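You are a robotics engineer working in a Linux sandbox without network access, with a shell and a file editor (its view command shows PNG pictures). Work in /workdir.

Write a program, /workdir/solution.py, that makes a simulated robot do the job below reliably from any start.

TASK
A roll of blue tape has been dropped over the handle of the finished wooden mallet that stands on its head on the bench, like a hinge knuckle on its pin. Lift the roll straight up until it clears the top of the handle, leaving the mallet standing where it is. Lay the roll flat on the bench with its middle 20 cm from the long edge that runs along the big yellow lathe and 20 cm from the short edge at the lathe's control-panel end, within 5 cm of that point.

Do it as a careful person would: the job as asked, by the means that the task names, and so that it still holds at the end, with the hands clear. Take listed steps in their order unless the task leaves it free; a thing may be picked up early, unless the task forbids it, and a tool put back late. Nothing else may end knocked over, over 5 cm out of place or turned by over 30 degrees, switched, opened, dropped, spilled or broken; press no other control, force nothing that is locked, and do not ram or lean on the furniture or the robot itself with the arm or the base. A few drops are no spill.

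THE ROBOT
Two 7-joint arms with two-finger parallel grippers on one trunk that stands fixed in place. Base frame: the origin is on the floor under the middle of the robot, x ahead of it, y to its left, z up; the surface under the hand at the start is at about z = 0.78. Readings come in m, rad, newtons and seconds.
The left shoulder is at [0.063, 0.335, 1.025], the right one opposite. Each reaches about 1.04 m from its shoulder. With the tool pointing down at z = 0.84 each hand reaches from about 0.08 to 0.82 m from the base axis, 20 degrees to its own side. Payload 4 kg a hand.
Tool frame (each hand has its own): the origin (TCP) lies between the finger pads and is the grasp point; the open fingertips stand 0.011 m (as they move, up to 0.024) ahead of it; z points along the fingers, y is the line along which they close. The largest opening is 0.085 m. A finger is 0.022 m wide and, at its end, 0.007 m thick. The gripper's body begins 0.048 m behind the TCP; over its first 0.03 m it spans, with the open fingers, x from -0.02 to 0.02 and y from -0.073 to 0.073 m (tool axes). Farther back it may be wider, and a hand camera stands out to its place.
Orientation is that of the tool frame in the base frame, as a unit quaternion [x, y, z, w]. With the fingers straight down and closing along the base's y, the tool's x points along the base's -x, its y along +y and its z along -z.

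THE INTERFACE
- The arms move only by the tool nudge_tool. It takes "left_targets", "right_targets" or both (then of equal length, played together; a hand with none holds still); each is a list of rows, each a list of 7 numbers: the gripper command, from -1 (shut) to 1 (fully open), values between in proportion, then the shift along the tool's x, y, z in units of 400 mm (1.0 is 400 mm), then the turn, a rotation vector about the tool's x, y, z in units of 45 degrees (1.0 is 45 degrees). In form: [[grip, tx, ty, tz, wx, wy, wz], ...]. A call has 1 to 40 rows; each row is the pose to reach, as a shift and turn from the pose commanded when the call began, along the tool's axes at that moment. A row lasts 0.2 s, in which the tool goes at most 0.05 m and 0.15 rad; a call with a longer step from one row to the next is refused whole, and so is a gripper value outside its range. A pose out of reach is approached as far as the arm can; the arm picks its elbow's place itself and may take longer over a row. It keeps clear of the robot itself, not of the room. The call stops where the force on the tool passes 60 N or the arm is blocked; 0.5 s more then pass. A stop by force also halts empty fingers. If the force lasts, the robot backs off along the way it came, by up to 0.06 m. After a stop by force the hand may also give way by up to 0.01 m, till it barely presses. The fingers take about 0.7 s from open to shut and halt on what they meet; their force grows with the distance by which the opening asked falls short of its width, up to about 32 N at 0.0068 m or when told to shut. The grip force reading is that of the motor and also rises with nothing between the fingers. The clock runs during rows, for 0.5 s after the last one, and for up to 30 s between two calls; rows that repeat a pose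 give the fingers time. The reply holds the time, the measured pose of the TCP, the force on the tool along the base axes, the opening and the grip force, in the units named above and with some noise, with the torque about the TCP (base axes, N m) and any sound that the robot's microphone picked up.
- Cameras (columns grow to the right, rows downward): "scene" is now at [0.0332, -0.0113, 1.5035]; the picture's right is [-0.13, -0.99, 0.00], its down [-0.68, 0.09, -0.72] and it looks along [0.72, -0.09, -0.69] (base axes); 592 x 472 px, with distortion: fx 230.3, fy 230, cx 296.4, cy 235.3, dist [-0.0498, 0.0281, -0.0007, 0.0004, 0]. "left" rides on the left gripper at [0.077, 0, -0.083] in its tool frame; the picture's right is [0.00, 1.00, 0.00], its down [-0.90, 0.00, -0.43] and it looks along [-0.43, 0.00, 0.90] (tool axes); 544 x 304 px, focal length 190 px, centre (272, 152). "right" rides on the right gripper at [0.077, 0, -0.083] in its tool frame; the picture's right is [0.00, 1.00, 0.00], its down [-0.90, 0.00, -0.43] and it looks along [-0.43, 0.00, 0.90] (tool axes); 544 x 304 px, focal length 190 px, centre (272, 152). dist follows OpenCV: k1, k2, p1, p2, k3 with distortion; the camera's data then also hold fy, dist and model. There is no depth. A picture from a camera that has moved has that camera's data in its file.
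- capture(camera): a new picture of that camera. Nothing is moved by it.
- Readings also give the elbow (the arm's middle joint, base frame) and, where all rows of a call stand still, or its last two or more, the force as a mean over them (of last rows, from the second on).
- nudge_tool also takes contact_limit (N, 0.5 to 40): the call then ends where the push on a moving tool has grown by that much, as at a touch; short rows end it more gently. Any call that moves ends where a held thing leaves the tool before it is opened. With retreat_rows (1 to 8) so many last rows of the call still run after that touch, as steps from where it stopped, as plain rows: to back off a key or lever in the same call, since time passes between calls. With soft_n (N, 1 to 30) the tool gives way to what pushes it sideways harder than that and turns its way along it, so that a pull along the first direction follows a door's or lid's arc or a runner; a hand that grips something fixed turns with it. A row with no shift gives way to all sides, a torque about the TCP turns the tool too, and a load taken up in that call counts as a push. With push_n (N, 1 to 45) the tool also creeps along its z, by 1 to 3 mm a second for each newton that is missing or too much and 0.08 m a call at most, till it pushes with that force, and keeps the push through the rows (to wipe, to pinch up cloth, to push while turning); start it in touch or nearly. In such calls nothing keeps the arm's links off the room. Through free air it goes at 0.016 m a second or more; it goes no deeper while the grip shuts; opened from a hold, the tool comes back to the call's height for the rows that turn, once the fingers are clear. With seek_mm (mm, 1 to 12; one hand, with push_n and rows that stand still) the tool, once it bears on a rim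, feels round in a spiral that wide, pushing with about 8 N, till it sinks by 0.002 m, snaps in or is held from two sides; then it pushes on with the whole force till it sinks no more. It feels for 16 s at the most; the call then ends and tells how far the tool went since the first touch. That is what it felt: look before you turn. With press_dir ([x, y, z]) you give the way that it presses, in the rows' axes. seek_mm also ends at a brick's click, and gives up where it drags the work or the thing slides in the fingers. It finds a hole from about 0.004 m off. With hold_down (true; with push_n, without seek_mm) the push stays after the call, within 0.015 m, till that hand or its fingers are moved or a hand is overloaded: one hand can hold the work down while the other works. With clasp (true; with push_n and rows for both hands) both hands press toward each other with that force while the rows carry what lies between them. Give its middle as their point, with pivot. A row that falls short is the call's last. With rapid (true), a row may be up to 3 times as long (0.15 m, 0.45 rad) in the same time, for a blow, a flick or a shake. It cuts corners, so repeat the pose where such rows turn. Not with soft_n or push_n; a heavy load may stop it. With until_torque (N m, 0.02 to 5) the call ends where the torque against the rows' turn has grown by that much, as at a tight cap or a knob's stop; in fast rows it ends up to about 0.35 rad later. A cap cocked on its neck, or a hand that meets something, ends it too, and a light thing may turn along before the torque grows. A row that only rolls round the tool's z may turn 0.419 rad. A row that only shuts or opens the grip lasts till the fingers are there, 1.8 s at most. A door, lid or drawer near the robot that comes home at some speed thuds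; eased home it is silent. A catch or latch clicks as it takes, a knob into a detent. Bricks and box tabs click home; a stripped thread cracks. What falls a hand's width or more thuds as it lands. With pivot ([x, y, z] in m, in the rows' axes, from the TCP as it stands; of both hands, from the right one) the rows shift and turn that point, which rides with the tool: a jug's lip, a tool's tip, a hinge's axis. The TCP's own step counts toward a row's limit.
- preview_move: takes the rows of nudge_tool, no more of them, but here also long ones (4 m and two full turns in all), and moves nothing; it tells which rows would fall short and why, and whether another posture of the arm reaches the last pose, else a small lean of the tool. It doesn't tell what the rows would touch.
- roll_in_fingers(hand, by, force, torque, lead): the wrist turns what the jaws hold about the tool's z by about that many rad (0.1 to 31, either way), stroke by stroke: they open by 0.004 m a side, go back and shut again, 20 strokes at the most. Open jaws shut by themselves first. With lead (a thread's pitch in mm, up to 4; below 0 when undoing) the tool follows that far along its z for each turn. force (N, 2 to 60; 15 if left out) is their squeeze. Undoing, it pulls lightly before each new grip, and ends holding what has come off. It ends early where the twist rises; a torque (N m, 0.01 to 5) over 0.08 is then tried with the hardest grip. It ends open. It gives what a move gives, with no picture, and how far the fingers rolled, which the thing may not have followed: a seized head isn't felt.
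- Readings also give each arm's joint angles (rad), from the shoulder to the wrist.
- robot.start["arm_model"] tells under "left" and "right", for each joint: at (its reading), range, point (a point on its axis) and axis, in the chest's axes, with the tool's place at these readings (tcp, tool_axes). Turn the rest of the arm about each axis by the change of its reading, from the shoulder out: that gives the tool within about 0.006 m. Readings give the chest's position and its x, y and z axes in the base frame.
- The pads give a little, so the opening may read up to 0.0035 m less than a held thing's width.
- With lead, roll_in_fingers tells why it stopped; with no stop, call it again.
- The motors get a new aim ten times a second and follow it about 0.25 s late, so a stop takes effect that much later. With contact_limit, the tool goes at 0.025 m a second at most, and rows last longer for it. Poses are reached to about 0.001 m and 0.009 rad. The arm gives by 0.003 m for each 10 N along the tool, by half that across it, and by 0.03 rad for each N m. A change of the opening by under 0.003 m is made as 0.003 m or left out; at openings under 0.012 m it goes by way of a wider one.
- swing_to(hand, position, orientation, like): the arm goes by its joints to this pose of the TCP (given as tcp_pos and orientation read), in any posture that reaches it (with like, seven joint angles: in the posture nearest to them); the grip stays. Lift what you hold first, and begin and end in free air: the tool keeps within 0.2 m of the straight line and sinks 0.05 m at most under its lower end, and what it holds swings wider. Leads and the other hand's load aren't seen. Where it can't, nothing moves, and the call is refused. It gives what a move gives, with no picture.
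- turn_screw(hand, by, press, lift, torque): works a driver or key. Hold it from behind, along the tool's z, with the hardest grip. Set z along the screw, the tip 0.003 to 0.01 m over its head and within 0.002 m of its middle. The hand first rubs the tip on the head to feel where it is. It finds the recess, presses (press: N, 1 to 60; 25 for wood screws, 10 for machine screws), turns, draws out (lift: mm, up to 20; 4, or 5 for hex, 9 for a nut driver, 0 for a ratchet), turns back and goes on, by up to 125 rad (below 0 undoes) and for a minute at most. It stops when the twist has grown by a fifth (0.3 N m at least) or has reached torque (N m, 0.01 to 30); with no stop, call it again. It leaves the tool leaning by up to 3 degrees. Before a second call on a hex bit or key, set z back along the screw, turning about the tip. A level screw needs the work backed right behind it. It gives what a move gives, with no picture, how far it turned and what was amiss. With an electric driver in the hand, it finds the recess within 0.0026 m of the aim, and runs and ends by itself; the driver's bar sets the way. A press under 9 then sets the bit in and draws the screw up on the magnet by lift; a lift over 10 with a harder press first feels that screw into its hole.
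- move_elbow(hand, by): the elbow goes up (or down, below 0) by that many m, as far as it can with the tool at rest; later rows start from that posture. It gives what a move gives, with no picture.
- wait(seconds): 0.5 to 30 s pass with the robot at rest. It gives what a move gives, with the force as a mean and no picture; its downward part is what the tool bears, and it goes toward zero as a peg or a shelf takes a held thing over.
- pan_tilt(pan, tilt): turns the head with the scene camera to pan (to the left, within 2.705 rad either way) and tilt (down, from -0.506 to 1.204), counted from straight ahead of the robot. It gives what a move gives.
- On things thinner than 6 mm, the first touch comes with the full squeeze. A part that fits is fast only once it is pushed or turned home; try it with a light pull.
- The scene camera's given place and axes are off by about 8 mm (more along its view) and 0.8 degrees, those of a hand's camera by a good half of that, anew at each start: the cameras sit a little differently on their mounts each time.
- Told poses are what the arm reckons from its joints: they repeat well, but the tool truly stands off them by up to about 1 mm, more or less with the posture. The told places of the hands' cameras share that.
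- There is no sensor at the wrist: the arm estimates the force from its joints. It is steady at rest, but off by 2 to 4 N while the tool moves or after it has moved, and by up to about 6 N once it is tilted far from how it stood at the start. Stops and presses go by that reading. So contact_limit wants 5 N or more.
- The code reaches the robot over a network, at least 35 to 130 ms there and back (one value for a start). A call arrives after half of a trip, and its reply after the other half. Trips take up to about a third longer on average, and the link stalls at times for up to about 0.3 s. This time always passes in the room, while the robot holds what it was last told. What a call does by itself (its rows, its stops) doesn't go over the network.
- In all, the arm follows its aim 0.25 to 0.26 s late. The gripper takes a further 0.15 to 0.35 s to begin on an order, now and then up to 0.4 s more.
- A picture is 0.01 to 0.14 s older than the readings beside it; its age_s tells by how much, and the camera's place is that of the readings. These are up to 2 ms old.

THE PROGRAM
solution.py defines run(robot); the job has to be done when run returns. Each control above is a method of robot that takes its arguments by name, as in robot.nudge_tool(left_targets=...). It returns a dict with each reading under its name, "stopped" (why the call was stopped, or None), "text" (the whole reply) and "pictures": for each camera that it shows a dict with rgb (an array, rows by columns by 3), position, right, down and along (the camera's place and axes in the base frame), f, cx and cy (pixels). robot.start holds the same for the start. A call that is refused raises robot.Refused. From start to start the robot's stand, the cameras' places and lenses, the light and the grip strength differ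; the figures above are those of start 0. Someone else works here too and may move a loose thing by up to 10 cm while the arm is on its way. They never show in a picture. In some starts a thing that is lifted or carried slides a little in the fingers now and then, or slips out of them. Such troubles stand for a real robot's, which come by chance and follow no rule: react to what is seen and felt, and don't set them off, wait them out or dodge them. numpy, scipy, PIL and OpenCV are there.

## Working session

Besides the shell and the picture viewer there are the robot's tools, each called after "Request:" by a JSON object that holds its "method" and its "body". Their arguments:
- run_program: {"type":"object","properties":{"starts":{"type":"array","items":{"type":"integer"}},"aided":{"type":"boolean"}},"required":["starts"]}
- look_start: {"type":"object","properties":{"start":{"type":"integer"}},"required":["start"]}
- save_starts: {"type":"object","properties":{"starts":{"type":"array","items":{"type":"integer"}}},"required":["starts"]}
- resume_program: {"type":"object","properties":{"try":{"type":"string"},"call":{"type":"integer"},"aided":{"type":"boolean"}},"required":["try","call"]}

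Start 0 reads:
time_s: 0.0
left_tcp_pos: [0.3454, 0.1482, 1.1851]
left_orientation: [0.0, 1.0, 0.001, -0.001]
left_wrist_force: [0.0, 0.0, 0.0]
left_wrist_torque: [0.0, 0.0, 0.0]
left_width: 0.0853
left_finger_force: 0.1
left_joint angles: [0.508, 0.07, -0.061, 1.34, 0.005, 1.733, 2.573]
left_elbow: [0.0881, 0.3211, 1.445]
right_tcp_pos: [0.3232, -0.1928, 1.2274]
right_orientation: [0.0, 1.0, 0.0, 0.0]
right_wrist_force: [0.0, 0.0, 0.0]
right_wrist_torque: [0.0, 0.0, 0.0]
right_width: 0.0853
right_finger_force: 0.1
right_joint angles: [0.623, -0.014, 0.145, 1.29, 0.002, 1.866, 2.662]
right_elbow: [0.0587, -0.337, 1.4459]
chest position: [-0.0, 0.0001, 1.0249]
chest axes: [[1.0, -0.0002, 0.0], [0.0002, 1.0, 0.0], [0.0, 0.0, 1.0]]
head pan, tilt: [-0.126, 0.763]
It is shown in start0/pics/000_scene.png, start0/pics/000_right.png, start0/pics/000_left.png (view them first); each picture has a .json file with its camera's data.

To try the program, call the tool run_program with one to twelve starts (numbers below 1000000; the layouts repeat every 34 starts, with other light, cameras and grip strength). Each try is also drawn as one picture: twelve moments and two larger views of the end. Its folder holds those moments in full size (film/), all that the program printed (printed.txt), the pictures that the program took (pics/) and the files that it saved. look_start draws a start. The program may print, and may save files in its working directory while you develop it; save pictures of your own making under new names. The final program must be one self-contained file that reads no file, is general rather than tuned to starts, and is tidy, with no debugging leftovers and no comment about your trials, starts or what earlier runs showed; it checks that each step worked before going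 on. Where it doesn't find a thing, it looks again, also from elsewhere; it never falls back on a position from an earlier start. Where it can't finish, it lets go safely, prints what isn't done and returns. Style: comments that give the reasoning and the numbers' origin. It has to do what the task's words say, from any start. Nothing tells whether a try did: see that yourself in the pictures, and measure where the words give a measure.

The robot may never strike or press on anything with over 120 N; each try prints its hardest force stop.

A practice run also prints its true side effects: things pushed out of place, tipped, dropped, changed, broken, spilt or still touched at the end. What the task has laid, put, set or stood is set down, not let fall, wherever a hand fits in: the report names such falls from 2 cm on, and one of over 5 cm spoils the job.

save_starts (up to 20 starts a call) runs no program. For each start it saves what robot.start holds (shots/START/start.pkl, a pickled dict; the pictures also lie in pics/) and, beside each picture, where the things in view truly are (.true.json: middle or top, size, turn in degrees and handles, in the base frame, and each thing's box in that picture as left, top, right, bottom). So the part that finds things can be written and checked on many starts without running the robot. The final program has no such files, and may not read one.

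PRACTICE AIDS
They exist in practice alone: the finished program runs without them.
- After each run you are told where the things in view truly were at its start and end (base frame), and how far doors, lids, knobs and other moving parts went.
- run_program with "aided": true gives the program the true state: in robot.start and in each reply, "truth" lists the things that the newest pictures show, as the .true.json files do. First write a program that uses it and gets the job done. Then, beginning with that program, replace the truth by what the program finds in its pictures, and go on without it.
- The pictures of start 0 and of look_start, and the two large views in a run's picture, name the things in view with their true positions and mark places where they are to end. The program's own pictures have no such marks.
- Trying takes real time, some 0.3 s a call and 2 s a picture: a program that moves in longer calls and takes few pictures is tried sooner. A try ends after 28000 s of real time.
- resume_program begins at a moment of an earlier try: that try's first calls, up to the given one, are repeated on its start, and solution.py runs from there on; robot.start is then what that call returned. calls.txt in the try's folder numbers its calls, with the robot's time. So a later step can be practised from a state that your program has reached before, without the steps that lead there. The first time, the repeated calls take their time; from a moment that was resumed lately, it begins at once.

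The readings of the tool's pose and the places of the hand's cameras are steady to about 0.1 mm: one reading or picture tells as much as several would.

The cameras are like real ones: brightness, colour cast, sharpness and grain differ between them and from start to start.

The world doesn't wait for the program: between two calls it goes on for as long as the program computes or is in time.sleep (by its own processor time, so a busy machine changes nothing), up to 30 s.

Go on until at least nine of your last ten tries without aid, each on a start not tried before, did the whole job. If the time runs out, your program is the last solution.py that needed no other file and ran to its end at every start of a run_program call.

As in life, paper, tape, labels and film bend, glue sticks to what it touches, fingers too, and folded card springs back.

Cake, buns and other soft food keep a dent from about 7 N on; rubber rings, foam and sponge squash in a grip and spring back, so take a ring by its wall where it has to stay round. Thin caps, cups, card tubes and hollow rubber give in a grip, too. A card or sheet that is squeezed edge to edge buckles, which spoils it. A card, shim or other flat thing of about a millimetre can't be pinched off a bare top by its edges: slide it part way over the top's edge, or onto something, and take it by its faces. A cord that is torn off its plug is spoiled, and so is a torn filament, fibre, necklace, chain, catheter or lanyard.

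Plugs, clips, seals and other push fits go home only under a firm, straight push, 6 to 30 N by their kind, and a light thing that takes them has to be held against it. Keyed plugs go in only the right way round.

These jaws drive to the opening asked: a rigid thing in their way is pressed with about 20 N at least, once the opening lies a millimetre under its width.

```bash
cd /workdir; ls -laR . | head -50; cat start0/pics/*.json
```

```text
.:
total 16
drwxr-xr-x  4 agent agent 4096 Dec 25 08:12 .
drwxr-xr-x 22 root  root  4096 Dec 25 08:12 ..
drwxr-xr-x  2 agent agent 4096 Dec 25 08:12 pics
drwxr-xr-x  3 agent agent 4096 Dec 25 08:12 start0

./pics:
total 8
drwxr-xr-x 2 agent agent 4096 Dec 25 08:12 .
drwxr-xr-x 4 agent agent 4096 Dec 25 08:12 ..

./start0:
total 12
drwxr-xr-x 3 agent agent 4096 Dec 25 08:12 .
drwxr-xr-x 4 agent agent 4096 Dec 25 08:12 ..
drwxr-xr-x 2 agent agent 4096 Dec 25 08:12 pics

./start0/pics:
total 900
drwxr-xr-x 2 agent agent   4096 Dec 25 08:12 .
drwxr-xr-x 3 agent agent   4096 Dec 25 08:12 ..
-rw-r--r-- 1 agent agent    195 Jan  1  1970 000_left.json
-rw-r--r-- 1 agent agent 243028 Jan  1  1970 000_left.png
-rw-r--r-- 1 agent agent    197 Jan  1  1970 000_right.json
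-rw-r--r-- 1 agent agent 256573 Jan  1  1970 000_right.png
-rw-r--r-- 1 agent agent    279 Jan  1  1970 000_scene.json
-rw-r--r-- 1 agent agent 395540 Jan  1  1970 000_scene.png
{"position": [0.2678, 0.1469, 1.2682], "right": [0.0006, 1.0, 0.0005], "down": [0.9031, -0.0007, 0.4294], "along": [0.4294, 0.0001, -0.9031], "f": 189.6, "cx": 272.0, "cy": 152.0, "age_s": 0.034}{"position": [0.2462, -0.1921, 1.3105], "right": [0.0012, 1.0, -0.0006], "down": [0.9025, -0.0009, 0.4307], "along": [0.4307, -0.001, -0.9025], "f": 189.6, "cx": 272.0, "cy": 152.0, "age_s": 0.039}{"position": [0.0332, -0.0113, 1.5035], "right": [-0.1255, -0.9921, 0.0], "down": [-0.6849, 0.0866, -0.7235], "along": [0.7178, -0.0908, -0.6903], "f": 230.3, "cx": 296.4, "cy": 235.3, "fy": 230.0, "dist": [-0.0498, 0.0281, -0.0007, 0.0004, 0], "model": "radial", "age_s": 0.051}
```

View /workdir/start0/pics/000_scene.png

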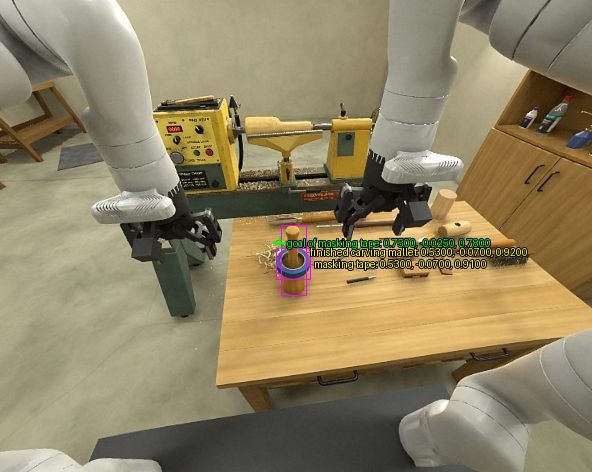

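View /workdir/start0/pics/000_right.png

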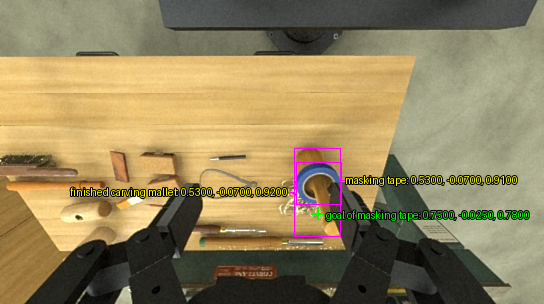

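View /workdir/start0/pics/000_left.png

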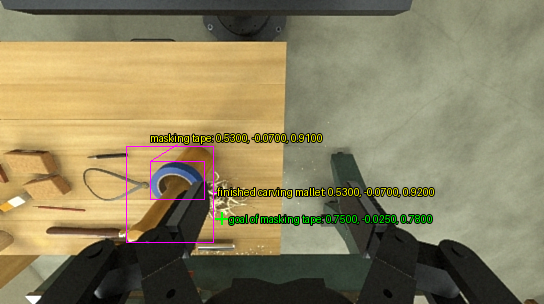

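Request:
{"method": "save_starts", "body": {"starts": [0,1,2,3,4,5,6,7,8,9,10,11,12,13,14,15,16,17,18,19]}}

```text
shots/0: start.pkl, pics/000_scene.true.json, pics/000_right.true.json, pics/000_left.true.json
shots/1: start.pkl, pics/000_scene.true.json, pics/000_right.true.json, pics/000_left.true.json
shots/2: start.pkl, pics/000_scene.true.json, pics/000_right.true.json, pics/000_left.true.json
shots/3: start.pkl, pics/000_scene.true.json, pics/000_right.true.json, pics/000_left.true.json
shots/4: start.pkl, pics/000_scene.true.json, pics/000_right.true.json, pics/000_left.true.json
shots/5: start.pkl, pics/000_scene.true.json, pics/000_right.true.json, pics/000_left.true.json
shots/6: start.pkl, pics/000_scene.true.json, pics/000_right.true.json, pics/000_left.true.json
shots/7: start.pkl, pics/000_scene.true.json, pics/000_right.true.json, pics/000_left.true.json
shots/8: start.pkl, pics/000_scene.true.json, pics/000_right.true.json, pics/000_left.true.json
shots/9: start.pkl, pics/000_scene.true.json, pics/000_right.true.json, pics/000_left.true.json
shots/10: start.pkl, pics/000_scene.true.json, pics/000_right.true.json, pics/000_left.true.json
shots/11: start.pkl, pics/000_scene.true.json, pics/000_right.true.json, pics/000_left.true.json
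shots/12: start.pkl, pics/000_scene.true.json, pics/000_right.true.json, pics/000_left.true.json
shots/13: start.pkl, pics/000_scene.true.json, pics/000_right.true.json, pics/000_left.true.json
shots/14: start.pkl, pics/000_scene.true.json, pics/000_right.true.json, pics/000_left.true.json
shots/15: start.pkl, pics/000_scene.true.json, pics/000_right.true.json, pics/000_left.true.json
shots/16: start.pkl, pics/000_scene.true.json, pics/000_right.true.json, pics/000_left.true.json
shots/17: start.pkl, pics/000_scene.true.json, pics/000_right.true.json, pics/000_left.true.json
shots/18: start.pkl, pics/000_scene.true.json, pics/000_right.true.json, pics/000_left.true.json
shots/19: start.pkl, pics/000_scene.true.json, pics/000_right.true.json, pics/000_left.true.json
```

Request:
{"method": "look_start", "body": {"start": 1}}

```text
time_s: 0.0
left_tcp_pos: [0.3648, 0.0916, 1.2128]
left_orientation: [0.0, 1.0, 0.0, 0.0]
left_wrist_force: [0.0, 0.0, 0.0]
left_wrist_torque: [0.0, 0.0, 0.0]
left_width: 0.0851
left_finger_force: 0.1
left_joint angles: [0.525, 0.209, -0.187, 1.089, 0.04, 1.847, 2.443]
left_elbow: [0.1371, 0.291, 1.4371]
right_tcp_pos: [0.33, -0.1808, 1.186]
right_orientation: [-0.001, 1.0, 0.0, 0.001]
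right_wrist_force: [0.0, 0.0, 0.0]
right_wrist_torque: [0.0, 0.0, 0.0]
right_width: 0.0851
right_finger_force: 0.0
right_joint angles: [0.454, -0.003, -0.047, 1.415, 0.0, 1.73, 2.642]
right_elbow: [0.0611, -0.336, 1.4459]
chest position: [-0.0, 0.0, 1.0246]
chest axes: [[1.0, 0.0, 0.0], [0.0, 1.0, 0.0], [0.0, 0.0, 1.0]]
head pan, tilt: [0.152, 0.801]
pictures: runs/002_start1/pics/000_scene.png, runs/002_start1/pics/000_right.png, runs/002_start1/pics/000_left.png
```

Request:
{"method": "save_starts", "body": {"starts": [20,21,22,23,24,25,26,27,28,29,30,31,32,33]}}

```text
shots/20: start.pkl, pics/000_scene.true.json, pics/000_right.true.json, pics/000_left.true.json
shots/21: start.pkl, pics/000_scene.true.json, pics/000_right.true.json, pics/000_left.true.json
shots/22: start.pkl, pics/000_scene.true.json, pics/000_right.true.json, pics/000_left.true.json
shots/23: start.pkl, pics/000_scene.true.json, pics/000_right.true.json, pics/000_left.true.json
shots/24: start.pkl, pics/000_scene.true.json, pics/000_right.true.json, pics/000_left.true.json
shots/25: start.pkl, pics/000_scene.true.json, pics/000_right.true.json, pics/000_left.true.json
shots/26: start.pkl, pics/000_scene.true.json, pics/000_right.true.json, pics/000_left.true.json
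shots/27: start.pkl, pics/000_scene.true.json, pics/000_right.true.json, pics/000_left.true.json
shots/28: start.pkl, pics/000_scene.true.json, pics/000_right.true.json, pics/000_left.true.json
shots/29: start.pkl, pics/000_scene.true.json, pics/000_right.true.json, pics/000_left.true.json
shots/30: start.pkl, pics/000_scene.true.json, pics/000_right.true.json, pics/000_left.true.json
shots/31: start.pkl, pics/000_scene.true.json, pics/000_right.true.json, pics/000_left.true.json
shots/32: start.pkl, pics/000_scene.true.json, pics/000_right.true.json, pics/000_left.true.json
shots/33: start.pkl, pics/000_scene.true.json, pics/000_right.true.json, pics/000_left.true.json
```

```bash
cd /workdir; ls -R shots/0; cat shots/0/pics/*.true.json; python -c "
import pickle
d=pickle.load(open('shots/0/start.pkl','rb'))
for k,v in d.items():
    if k=='pictures':
        for c,p in v.items(): print(c,{a:(b if a!='rgb' else b.shape) for a,b in p.items()})
    else: print(k,v)
"; nproc; python -V; pip list 2>/dev/null
```

```text
shots/0:
pics
start.pkl

shots/0/pics:
000_left.json
000_left.png
000_left.true.json
000_right.json
000_right.png
000_right.true.json
000_scene.json
000_scene.png
000_scene.true.json
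{"time_s": 0.0, "things": [{"name": "masking tape", "centre": [0.53, -0.07, 0.91], "size": [0.112, 0.112, 0.025], "yaw": -90.0, "tilt": 0, "foot_top_z": [0.898, 0.923], "box": [150, 161, 204, 199]}, {"name": "turning bench", "top": [0.71, -0.445, 0.78], "size": [1.2, 0.44], "yaw": -90.0}, {"name": "finished carving mallet", "centre": [0.53, -0.07, 0.92], "size": [0.094, 0.094, 0.281], "yaw": -90.0, "tilt": 0, "foot_top_z": [0.78, 1.061], "box": [126, 146, 213, 242]}]}{"time_s": 0.0, "things": [{"name": "masking tape", "centre": [0.53, -0.07, 0.91], "size": [0.112, 0.112, 0.025], "yaw": -90.0, "tilt": 0, "foot_top_z": [0.898, 0.923], "box": [296, 162, 341, 204]}, {"name": "turning bench", "top": [0.71, -0.445, 0.78], "size": [1.2, 0.44], "yaw": -90.0}, {"name": "finished carving mallet", "centre": [0.53, -0.07, 0.92], "size": [0.094, 0.094, 0.281], "yaw": -90.0, "tilt": 0, "foot_top_z": [0.78, 1.061], "box": [294, 148, 340, 236]}]}{"time_s": 0.0, "things": [{"name": "masking tape", "centre": [0.53, -0.07, 0.91], "size": [0.112, 0.112, 0.025], "yaw": -90.0, "tilt": 0, "foot_top_z": [0.898, 0.923], "box": [276, 248, 310, 279]}, {"name": "turning bench", "top": [0.71, -0.445, 0.78], "size": [1.2, 0.44], "yaw": -90.0}, {"name": "finished carving mallet", "centre": [0.53, -0.07, 0.92], "size": [0.094, 0.094, 0.281], "yaw": -90.0, "tilt": 0, "foot_top_z": [0.78, 1.061], "box": [281, 225, 306, 295]}]}stopped None
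text time_s: 0.0
left_tcp_pos: [0.3454, 0.1482, 1.1851]
left_orientation: [0.0, 1.0, 0.001, -0.001]
left_wrist_force: [0.0, 0.0, 0.0]
left_wrist_torque: [0.0, 0.0, 0.0]
left_width: 0.0853
left_finger_force: 0.1
left_joint angles: [0.508, 0.07, -0.061, 1.34, 0.005, 1.733, 2.573]
left_elbow: [0.0881, 0.3211, 1.445]
right_tcp_pos: [0.3232, -0.1928, 1.2274]
right_orientation: [0.0, 1.0, 0.0, 0.0]
right_wrist_force: [0.0, 0.0, 0.0]
right_wrist_torque: [0.0, 0.0, 0.0]
right_width: 0.0853
right_finger_force: 0.1
right_joint angles: [0.623, -0.014, 0.145, 1.29, 0.002, 1.866, 2.662]
right_elbow: [0.0587, -0.337, 1.4459]
chest position: [-0.0, 0.0001, 1.0249]
chest axes: [[1.0, -0.0002, 0.0], [0.0002, 1.0, 0.0], [0.0, 0.0, 1.0]]
head pan, tilt: [-0.126, 0.763]
time_s 0.0
left_tcp_pos [0.3454, 0.1482, 1.1851]
left_orientation [0.0, 1.0, 0.001, -0.001]
left_wrist_force [0.0, 0.0, 0.0]
left_wrist_torque [0.0, 0.0, 0.0]
left_width 0.0853
left_finger_force 0.1
left_joint angles [0.508, 0.07, -0.061, 1.34, 0.005, 1.733, 2.573]
left_elbow [0.0881, 0.3211, 1.445]
right_tcp_pos [0.3232, -0.1928, 1.2274]
right_orientation [0.0, 1.0, 0.0, 0.0]
right_wrist_force [0.0, 0.0, 0.0]
right_wrist_torque [0.0, 0.0, 0.0]
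right_width 0.0853
right_finger_force 0.1
right_joint angles [0.623, -0.014, 0.145, 1.29, 0.002, 1.866, 2.662]
right_elbow [0.0587, -0.337, 1.4459]
chest position [-0.0, 0.0001, 1.0249]
chest axes [[1.0, -0.0002, 0.0], [0.0002, 1.0, 0.0], [0.0, 0.0, 1.0]]
head pan, tilt [-0.126, 0.763]
scene {'position': array([ 0.0332, -0.0113,  1.5035]), 'right': array([-0.1255, -0.9921,  0.    ]), 'down': array([-0.6849,  0.0866, -0.7235]), 'along': array([ 0.7178, -0.0908, -0.6903]), 'f': 230.3, 'cx': 296.4, 'cy': 235.3, 'fy': 230.0, 'dist': array([-0.0498,  0.0281, -0.0007,  0.0004,  0.    ]), 'model': 'radial', 'age_s': 0.051, 'rgb': (472, 592, 3)}
right {'position': array([ 0.2462, -0.1921,  1.3105]), 'right': array([ 1.2e-03,  1.0e+00, -6.0e-04]), 'down': array([ 9.025e-01, -9.000e-04,  4.307e-01]), 'along': array([ 0.4307, -0.001 , -0.9025]), 'f': 189.6, 'cx': 272.0, 'cy': 152.0, 'age_s': 0.039, 'rgb': (304, 544, 3)}
left {'position': array([0.2678, 0.1469, 1.2682]), 'right': array([6.e-04, 1.e+00, 5.e-04]), 'down': array([ 9.031e-01, -7.000e-04,  4.294e-01]), 'along': array([ 4.294e-01,  1.000e-04, -9.031e-01]), 'f': 189.6, 'cx': 272.0, 'cy': 152.0, 'age_s': 0.034, 'rgb': (304, 544, 3)}
arm_model {'left': {'at': [0.50807, 0.06981, -0.06144, 1.34129, 0.00454, 1.73241, 2.57262], 'range': [[-3.05433, 3.05433], [-2.19911, 2.19911], [-3.05433, 3.05433], [0.03491, 2.53073], [-3.05433, 3.05433], [-2.04204, 2.04204], [-3.05433, 3.05433]], 'point': [[0.06, 0.33, -0.1284], [0.0626, 0.3347, 0.0], [0.0786, 0.3331, 0.2099], [0.088, 0.3206, 0.4198], [0.2579, 0.2044, 0.4529], [0.3459, 0.148, 0.4698], [0.3456, 0.148, 0.3023]], 'axis': [[0.0, 0.0, -1.0], [0.4865, 0.8737, 0.0], [0.061, -0.034, 0.9976], [0.5391, 0.8422, -0.0043], [0.8319, -0.5317, 0.1591], [0.5385, 0.8426, 0.0001], [-0.0015, 0.0011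, -1.0]], 'slides': [False, False, False, False, False, False, False], 'tcp': [0.3454, 0.1481, 0.1603], 'tool_axes': [[-1.0, -0.0003, 0.0015], [-0.0003, 1.0, 0.0011], [-0.0015, 0.0011, -1.0]]}, 'right': {'at': [0.62361, -0.01361, 0.14434, 1.28945, 0.00192, 1.86541, 2.6625], 'range': [[-3.05433, 3.05433], [-2.19911, 2.19911], [-3.05433, 3.05433], [0.03491, 2.53073], [-3.05433, 3.05433], [-2.04204, 2.04204], [-3.05433, 3.05433]], 'point': [[0.06, -0.33, -0.1284], [0.0631, -0.3344, 0.0], [0.0645, -0.3412, 0.2104], [0.0593, -0.3372, 0.4207], [0.2334, -0.2397, 0.4813], [0.3233, -0.1929, 0.5121], [0.3232, -0.1927, 0.3447]], 'axis': [[0.0, 0.0, 1.0], [-0.5839, 0.8118, 0.0], [0.011, 0.0079, -0.9999], [-0.461, 0.8874, 0.002], [-0.8494, -0.4406, -0.2906], [-0.4605, 0.8877, 0.0001], [-0.0001, -0.0001, 1.0]], 'slides': [False, False, False, False, False, False, False], 'tcp': [0.3232, -0.1927, 0.2026], 'tool_axes': [[-1.0, 0.0006, -0.0001], [0.0006, 1.0, 0.0001], [0.0001, 0.0001, -1.0]]}}
2
Python 3.13.15
```

View /workdir/runs/002_start1/pics/000_scene.png

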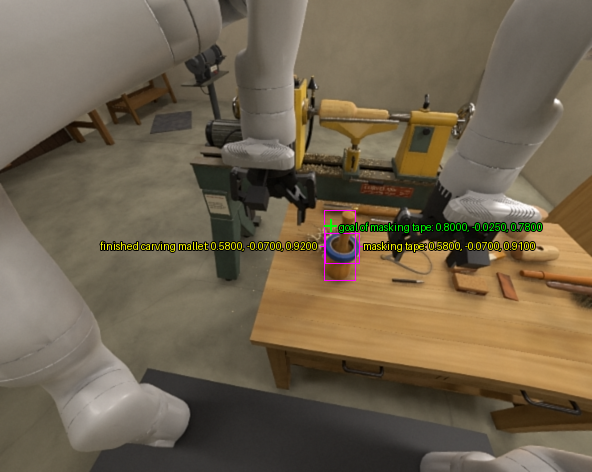

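```bash
cd /workdir; cat > tab.py <<'E'
import json,pickle,numpy as np,cv2
for s in range(34):
    t=json.load(open(f'shots/{s}/pics/000_scene.true.json'))['things']
    d=pickle.load(open(f'shots/{s}/start.pkl','rb'))
    print(s,[ (x['name'][:7],x.get('centre',x.get('top')),x['yaw'],x['size']) for x in t], d['head pan, tilt'] if 'head pan, tilt' in d else None, d['left_tcp_pos'],d['right_tcp_pos'])
for k,rng in enumerate([range(0,12),range(12,24),range(24,34)]):
    ims=[cv2.imread(f'shots/{s}/pics/000_scene.png') for s in rng]
    while len(ims)<12: ims.append(ims[0]*0)
    cv2.imwrite(f'pics/sheet{k}.png',np.vstack([np.hstack(ims[i:i+4]) for i in range(0,12,4)]))
E
python tab.py
```

```text
0 [('masking', [0.53, -0.07, 0.91], -90.0, [0.112, 0.112, 0.025]), ('turning', [0.71, -0.445, 0.78], -90.0, [1.2, 0.44]), ('finishe', [0.53, -0.07, 0.92], -90.0, [0.094, 0.094, 0.281])] [-0.126, 0.763] [0.3454, 0.1482, 1.1851] [0.3232, -0.1928, 1.2274]
1 [('masking', [0.58, -0.07, 0.91], -90.0, [0.112, 0.112, 0.025]), ('turning', [0.76, -0.445, 0.78], -90.0, [1.2, 0.44]), ('finishe', [0.58, -0.07, 0.92], -90.0, [0.094, 0.094, 0.281])] [0.152, 0.801] [0.3648, 0.0916, 1.2128] [0.33, -0.1808, 1.186]
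2 [('masking', [0.53, -0.02, 0.91], -90.0, [0.112, 0.112, 0.025]), ('turning', [0.71, -0.395, 0.78], -90.0, [1.2, 0.44]), ('finishe', [0.53, -0.02, 0.92], -90.0, [0.094, 0.094, 0.281])] [-0.185, 0.951] [0.3453, 0.1492, 1.1846] [0.355, -0.1237, 1.1856]
3 [('masking', [0.58, -0.02, 0.91], -90.0, [0.112, 0.112, 0.025]), ('turning', [0.76, -0.395, 0.78], -90.0, [1.2, 0.44]), ('finishe', [0.58, -0.02, 0.92], -90.0, [0.094, 0.094, 0.281])] [0.38, 0.689] [0.3514, 0.1362, 1.1854] [0.3538, -0.1275, 1.1856]
4 [('masking', [0.53, -0.07, 0.91], -90.0, [0.112, 0.112, 0.025]), ('turning', [0.71, -0.445, 0.78], -90.0, [1.2, 0.44]), ('finishe', [0.53, -0.07, 0.92], -90.0, [0.094, 0.094, 0.281])] [0.028, 0.749] [0.3658, 0.0873, 1.1852] [0.3312, -0.1768, 1.185]
5 [('masking', [0.58, -0.07, 0.91], -90.0, [0.112, 0.112, 0.025]), ('turning', [0.76, -0.445, 0.78], -90.0, [1.2, 0.44]), ('finishe', [0.58, -0.07, 0.92], -90.0, [0.094, 0.094, 0.281])] [0.225, 0.899] [0.3479, 0.1429, 1.1857] [0.3406, -0.1588, 1.1853]
6 [('masking', [0.53, -0.02, 0.91], -90.0, [0.112, 0.112, 0.025]), ('turning', [0.71, -0.395, 0.78], -90.0, [1.2, 0.44]), ('finishe', [0.53, -0.02, 0.92], -90.0, [0.094, 0.094, 0.281])] [-0.126, 0.927] [0.3455, 0.1492, 1.1853] [0.3588, -0.1124, 1.1851]
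7 [('masking', [0.58, -0.02, 0.91], -90.0, [0.112, 0.112, 0.025]), ('turning', [0.76, -0.395, 0.78], -90.0, [1.2, 0.44]), ('finishe', [0.58, -0.02, 0.92], -90.0, [0.094, 0.094, 0.281])] [-0.23, 0.965] [0.3343, 0.1714, 1.1853] [0.3384, -0.1644, 1.186]
8 [('masking', [0.53, -0.07, 0.91], -90.0, [0.112, 0.112, 0.025]), ('turning', [0.71, -0.445, 0.78], -90.0, [1.2, 0.44]), ('finishe', [0.53, -0.07, 0.92], -90.0, [0.094, 0.094, 0.281])] [-0.098, 0.981] [0.3437, 0.1532, 1.1848] [0.328, -0.1844, 1.1858]
9 [('masking', [0.58, -0.07, 0.91], -90.0, [0.112, 0.112, 0.025]), ('turning', [0.76, -0.445, 0.78], -90.0, [1.2, 0.44]), ('finishe', [0.58, -0.07, 0.92], -90.0, [0.094, 0.094, 0.281])] [-0.283, 0.92] [0.3505, 0.1365, 1.1854] [0.3381, -0.166, 1.1855]
10 [('masking', [0.53, -0.02, 0.91], -90.0, [0.112, 0.112, 0.025]), ('turning', [0.71, -0.395, 0.78], -90.0, [1.2, 0.44]), ('finishe', [0.53, -0.02, 0.92], -90.0, [0.094, 0.094, 0.281])] [-0.166, 0.906] [0.3516, 0.1353, 1.1856] [0.3483, -0.1425, 1.1853]
11 [('masking', [0.58, -0.02, 0.91], -90.0, [0.112, 0.112, 0.025]), ('turning', [0.76, -0.395, 0.78], -90.0, [1.2, 0.44]), ('finishe', [0.58, -0.02, 0.92], -90.0, [0.094, 0.094, 0.281])] [0.22, 0.712] [0.3566, 0.1207, 1.1854] [0.357, -0.1201, 1.186]
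12 [('masking', [0.53, -0.07, 0.91], -90.0, [0.112, 0.112, 0.025]), ('turning', [0.71, -0.445, 0.78], -90.0, [1.2, 0.44]), ('finishe', [0.53, -0.07, 0.92], -90.0, [0.094, 0.094, 0.281])] [-0.077, 0.794] [0.3433, 0.1542, 1.1856] [0.3381, -0.1661, 1.1852]
13 [('masking', [0.58, -0.07, 0.91], -90.0, [0.112, 0.112, 0.025]), ('turning', [0.76, -0.445, 0.78], -90.0, [1.2, 0.44]), ('finishe', [0.58, -0.07, 0.92], -90.0, [0.094, 0.094, 0.281])] [-0.22, 0.724] [0.3545, 0.1244, 1.1848] [0.3408, -0.1584, 1.1852]
14 [('masking', [0.53, -0.02, 0.91], -90.0, [0.112, 0.112, 0.025]), ('turning', [0.71, -0.395, 0.78], -90.0, [1.2, 0.44]), ('finishe', [0.53, -0.02, 0.92], -90.0, [0.094, 0.094, 0.281])] [0.342, 0.904] [0.3549, 0.1264, 1.2094] [0.3444, -0.1512, 1.206]
15 [('masking', [0.58, -0.02, 0.91], -90.0, [0.112, 0.112, 0.025]), ('turning', [0.76, -0.395, 0.78], -90.0, [1.2, 0.44]), ('finishe', [0.58, -0.02, 0.92], -90.0, [0.094, 0.094, 0.281])] [-0.061, 0.637] [0.3581, 0.1156, 1.1857] [0.3519, -0.1326, 1.1852]
16 [('masking', [0.53, -0.07, 0.91], -90.0, [0.112, 0.112, 0.025]), ('turning', [0.71, -0.445, 0.78], -90.0, [1.2, 0.44]), ('finishe', [0.53, -0.07, 0.92], -90.0, [0.094, 0.094, 0.281])] [-0.04, 0.716] [0.3663, 0.0859, 1.1853] [0.3348, -0.1719, 1.1857]
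17 [('masking', [0.58, -0.07, 0.91], -90.0, [0.112, 0.112, 0.025]), ('turning', [0.76, -0.445, 0.78], -90.0, [1.2, 0.44]), ('finishe', [0.58, -0.07, 0.92], -90.0, [0.094, 0.094, 0.281])] [0.117, 1.005] [0.3592, 0.1125, 1.1855] [0.3286, -0.1823, 1.2256]
18 [('masking', [0.53, -0.02, 0.91], -90.0, [0.112, 0.112, 0.025]), ('turning', [0.71, -0.395, 0.78], -90.0, [1.2, 0.44]), ('finishe', [0.53, -0.02, 0.92], -90.0, [0.094, 0.094, 0.281])] [-0.005, 0.915] [0.3323, 0.1757, 1.2108] [0.3593, -0.1116, 1.1852]
19 [('masking', [0.58, -0.02, 0.91], -90.0, [0.112, 0.112, 0.025]), ('turning', [0.76, -0.395, 0.78], -90.0, [1.2, 0.44]), ('finishe', [0.58, -0.02, 0.92], -90.0, [0.094, 0.094, 0.281])] [0.058, 0.909] [0.3353, 0.1708, 1.1852] [0.3596, -0.1105, 1.2056]
20 [('masking', [0.58, -0.07, 0.91], -90.0, [0.112, 0.112, 0.025]), ('turning', [0.76, -0.445, 0.78], -90.0, [1.2, 0.44]), ('finishe', [0.58, -0.07, 0.92], -90.0, [0.094, 0.094, 0.281])] [-0.297, 0.826] [0.3598, 0.1104, 1.1853] [0.3473, -0.1442, 1.1855]
21 [('masking', [0.53, -0.02, 0.91], -90.0, [0.112, 0.112, 0.025]), ('turning', [0.71, -0.395, 0.78], -90.0, [1.2, 0.44]), ('finishe', [0.53, -0.02, 0.92], -90.0, [0.094, 0.094, 0.281])] [0.096, 0.934] [0.3416, 0.1576, 1.2166] [0.3553, -0.1237, 1.1848]
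22 [('masking', [0.58, -0.02, 0.91], -90.0, [0.112, 0.112, 0.025]), ('turning', [0.76, -0.395, 0.78], -90.0, [1.2, 0.44]), ('finishe', [0.58, -0.02, 0.92], -90.0, [0.094, 0.094, 0.281])] [-0.028, 0.853] [0.3478, 0.1434, 1.1856] [0.35, -0.1376, 1.2098]
23 [('masking', [0.58, -0.07, 0.91], -90.0, [0.112, 0.112, 0.025]), ('turning', [0.76, -0.445, 0.78], -90.0, [1.2, 0.44]), ('finishe', [0.58, -0.07, 0.92], -90.0, [0.094, 0.094, 0.281])] [-0.328, 1.009] [0.3491, 0.1408, 1.2139] [0.3409, -0.1587, 1.2183]
24 [('masking', [0.53, -0.02, 0.91], -90.0, [0.112, 0.112, 0.025]), ('turning', [0.71, -0.395, 0.78], -90.0, [1.2, 0.44]), ('finishe', [0.53, -0.02, 0.92], -90.0, [0.094, 0.094, 0.281])] [-0.01, 0.857] [0.3328, 0.1763, 1.1856] [0.3465, -0.1461, 1.1855]
25 [('masking', [0.58, -0.02, 0.91], -90.0, [0.112, 0.112, 0.025]), ('turning', [0.76, -0.395, 0.78], -90.0, [1.2, 0.44]), ('finishe', [0.58, -0.02, 0.92], -90.0, [0.094, 0.094, 0.281])] [-0.024, 0.737] [0.3367, 0.1675, 1.1857] [0.348, -0.1437, 1.1857]
26 [('masking', [0.53, -0.02, 0.91], -90.0, [0.112, 0.112, 0.025]), ('turning', [0.71, -0.395, 0.78], -90.0, [1.2, 0.44]), ('finishe', [0.53, -0.02, 0.92], -90.0, [0.094, 0.094, 0.281])] [0.024, 0.895] [0.3413, 0.1583, 1.2291] [0.3351, -0.1713, 1.2145]
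27 [('masking', [0.58, -0.02, 0.91], -90.0, [0.112, 0.112, 0.025]), ('turning', [0.76, -0.395, 0.78], -90.0, [1.2, 0.44]), ('finishe', [0.58, -0.02, 0.92], -90.0, [0.094, 0.094, 0.281])] [0.113, 0.86] [0.3455, 0.1489, 1.1855] [0.3404, -0.1596, 1.1856]
28 [('masking', [0.58, -0.02, 0.91], -90.0, [0.112, 0.112, 0.025]), ('turning', [0.76, -0.395, 0.78], -90.0, [1.2, 0.44]), ('finishe', [0.58, -0.02, 0.92], -90.0, [0.094, 0.094, 0.281])] [0.321, 0.707] [0.3486, 0.1413, 1.1856] [0.3332, -0.175, 1.1857]
29 [('masking', [0.58, -0.02, 0.91], -90.0, [0.112, 0.112, 0.025]), ('turning', [0.76, -0.395, 0.78], -90.0, [1.2, 0.44]), ('finishe', [0.58, -0.02, 0.92], -90.0, [0.094, 0.094, 0.281])] [-0.246, 0.96] [0.3505, 0.1363, 1.1853] [0.3543, -0.1287, 1.1857]
30 [('masking', [0.58, -0.02, 0.91], -90.0, [0.112, 0.112, 0.025]), ('turning', [0.76, -0.395, 0.78], -90.0, [1.2, 0.44]), ('finishe', [0.58, -0.02, 0.92], -90.0, [0.094, 0.094, 0.281])] [0.194, 0.932] [0.3581, 0.1128, 1.1853] [0.3357, -0.1701, 1.2245]
31 [('masking', [0.58, -0.02, 0.91], -90.0, [0.112, 0.112, 0.025]), ('turning', [0.76, -0.395, 0.78], -90.0, [1.2, 0.44]), ('finishe', [0.58, -0.02, 0.92], -90.0, [0.094, 0.094, 0.281])] [0.227, 0.768] [0.3299, 0.1801, 1.1849] [0.335, -0.1711, 1.1857]
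32 [('masking', [0.58, -0.02, 0.91], -90.0, [0.112, 0.112, 0.025]), ('turning', [0.76, -0.395, 0.78], -90.0, [1.2, 0.44]), ('finishe', [0.58, -0.02, 0.92], -90.0, [0.094, 0.094, 0.281])] [-0.065, 0.653] [0.3497, 0.1373, 1.2236] [0.3325, -0.1769, 1.1856]
33 [('masking', [0.58, -0.02, 0.91], -90.0, [0.112, 0.112, 0.025]), ('turning', [0.76, -0.395, 0.78], -90.0, [1.2, 0.44]), ('finishe', [0.58, -0.02, 0.92], -90.0, [0.094, 0.094, 0.281])] [0.096, 0.983] [0.3483, 0.1422, 1.2104] [0.3391, -0.1621, 1.1855]
```

View /workdir/pics/sheet0.png

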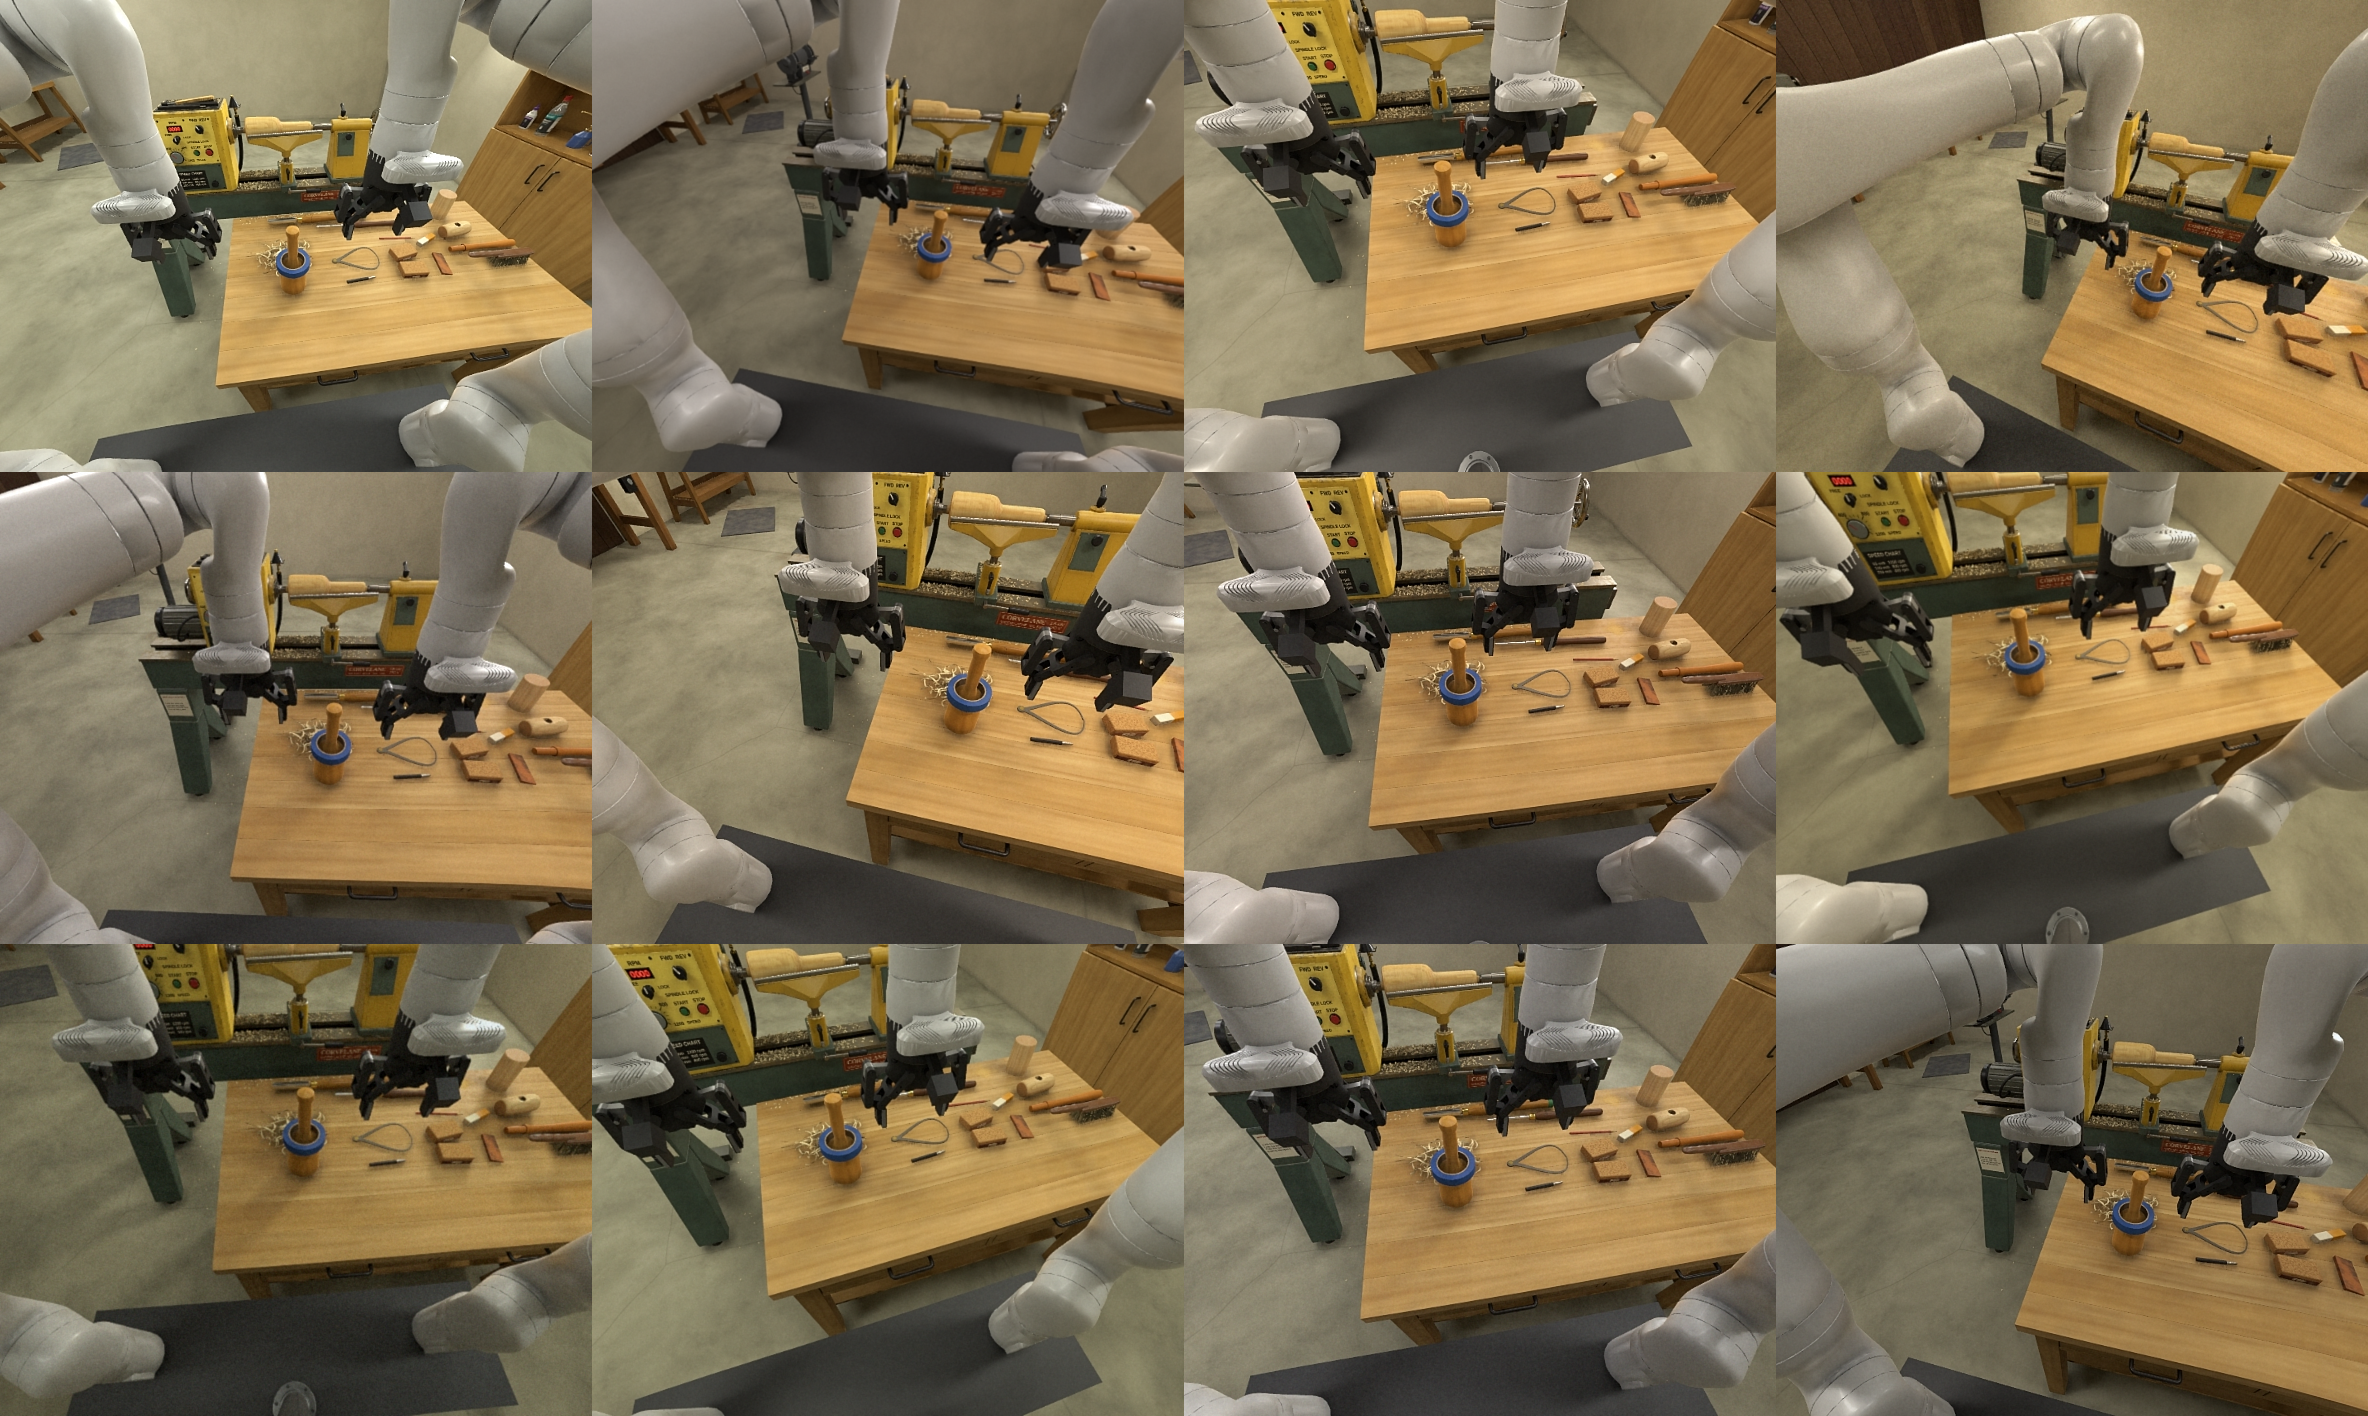

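```bash
cd /workdir; python -c "
import cv2,numpy as np
a=cv2.imread('shots/0/pics/000_right.png');b=cv2.imread('shots/0/pics/000_left.png')
cv2.imwrite('pics/z0.png',np.vstack([cv2.resize(x,None,fx=2.5,fy=2.5,interpolation=cv2.INTER_CUBIC) for x in (a,b)]))
a=cv2.imread('shots/0/pics/000_scene.png')[150:400,180:560]
cv2.imwrite('pics/z1.png',cv2.resize(a,None,fx=4,fy=4,interpolation=cv2.INTER_CUBIC))
"
```

```text
(no output)
```

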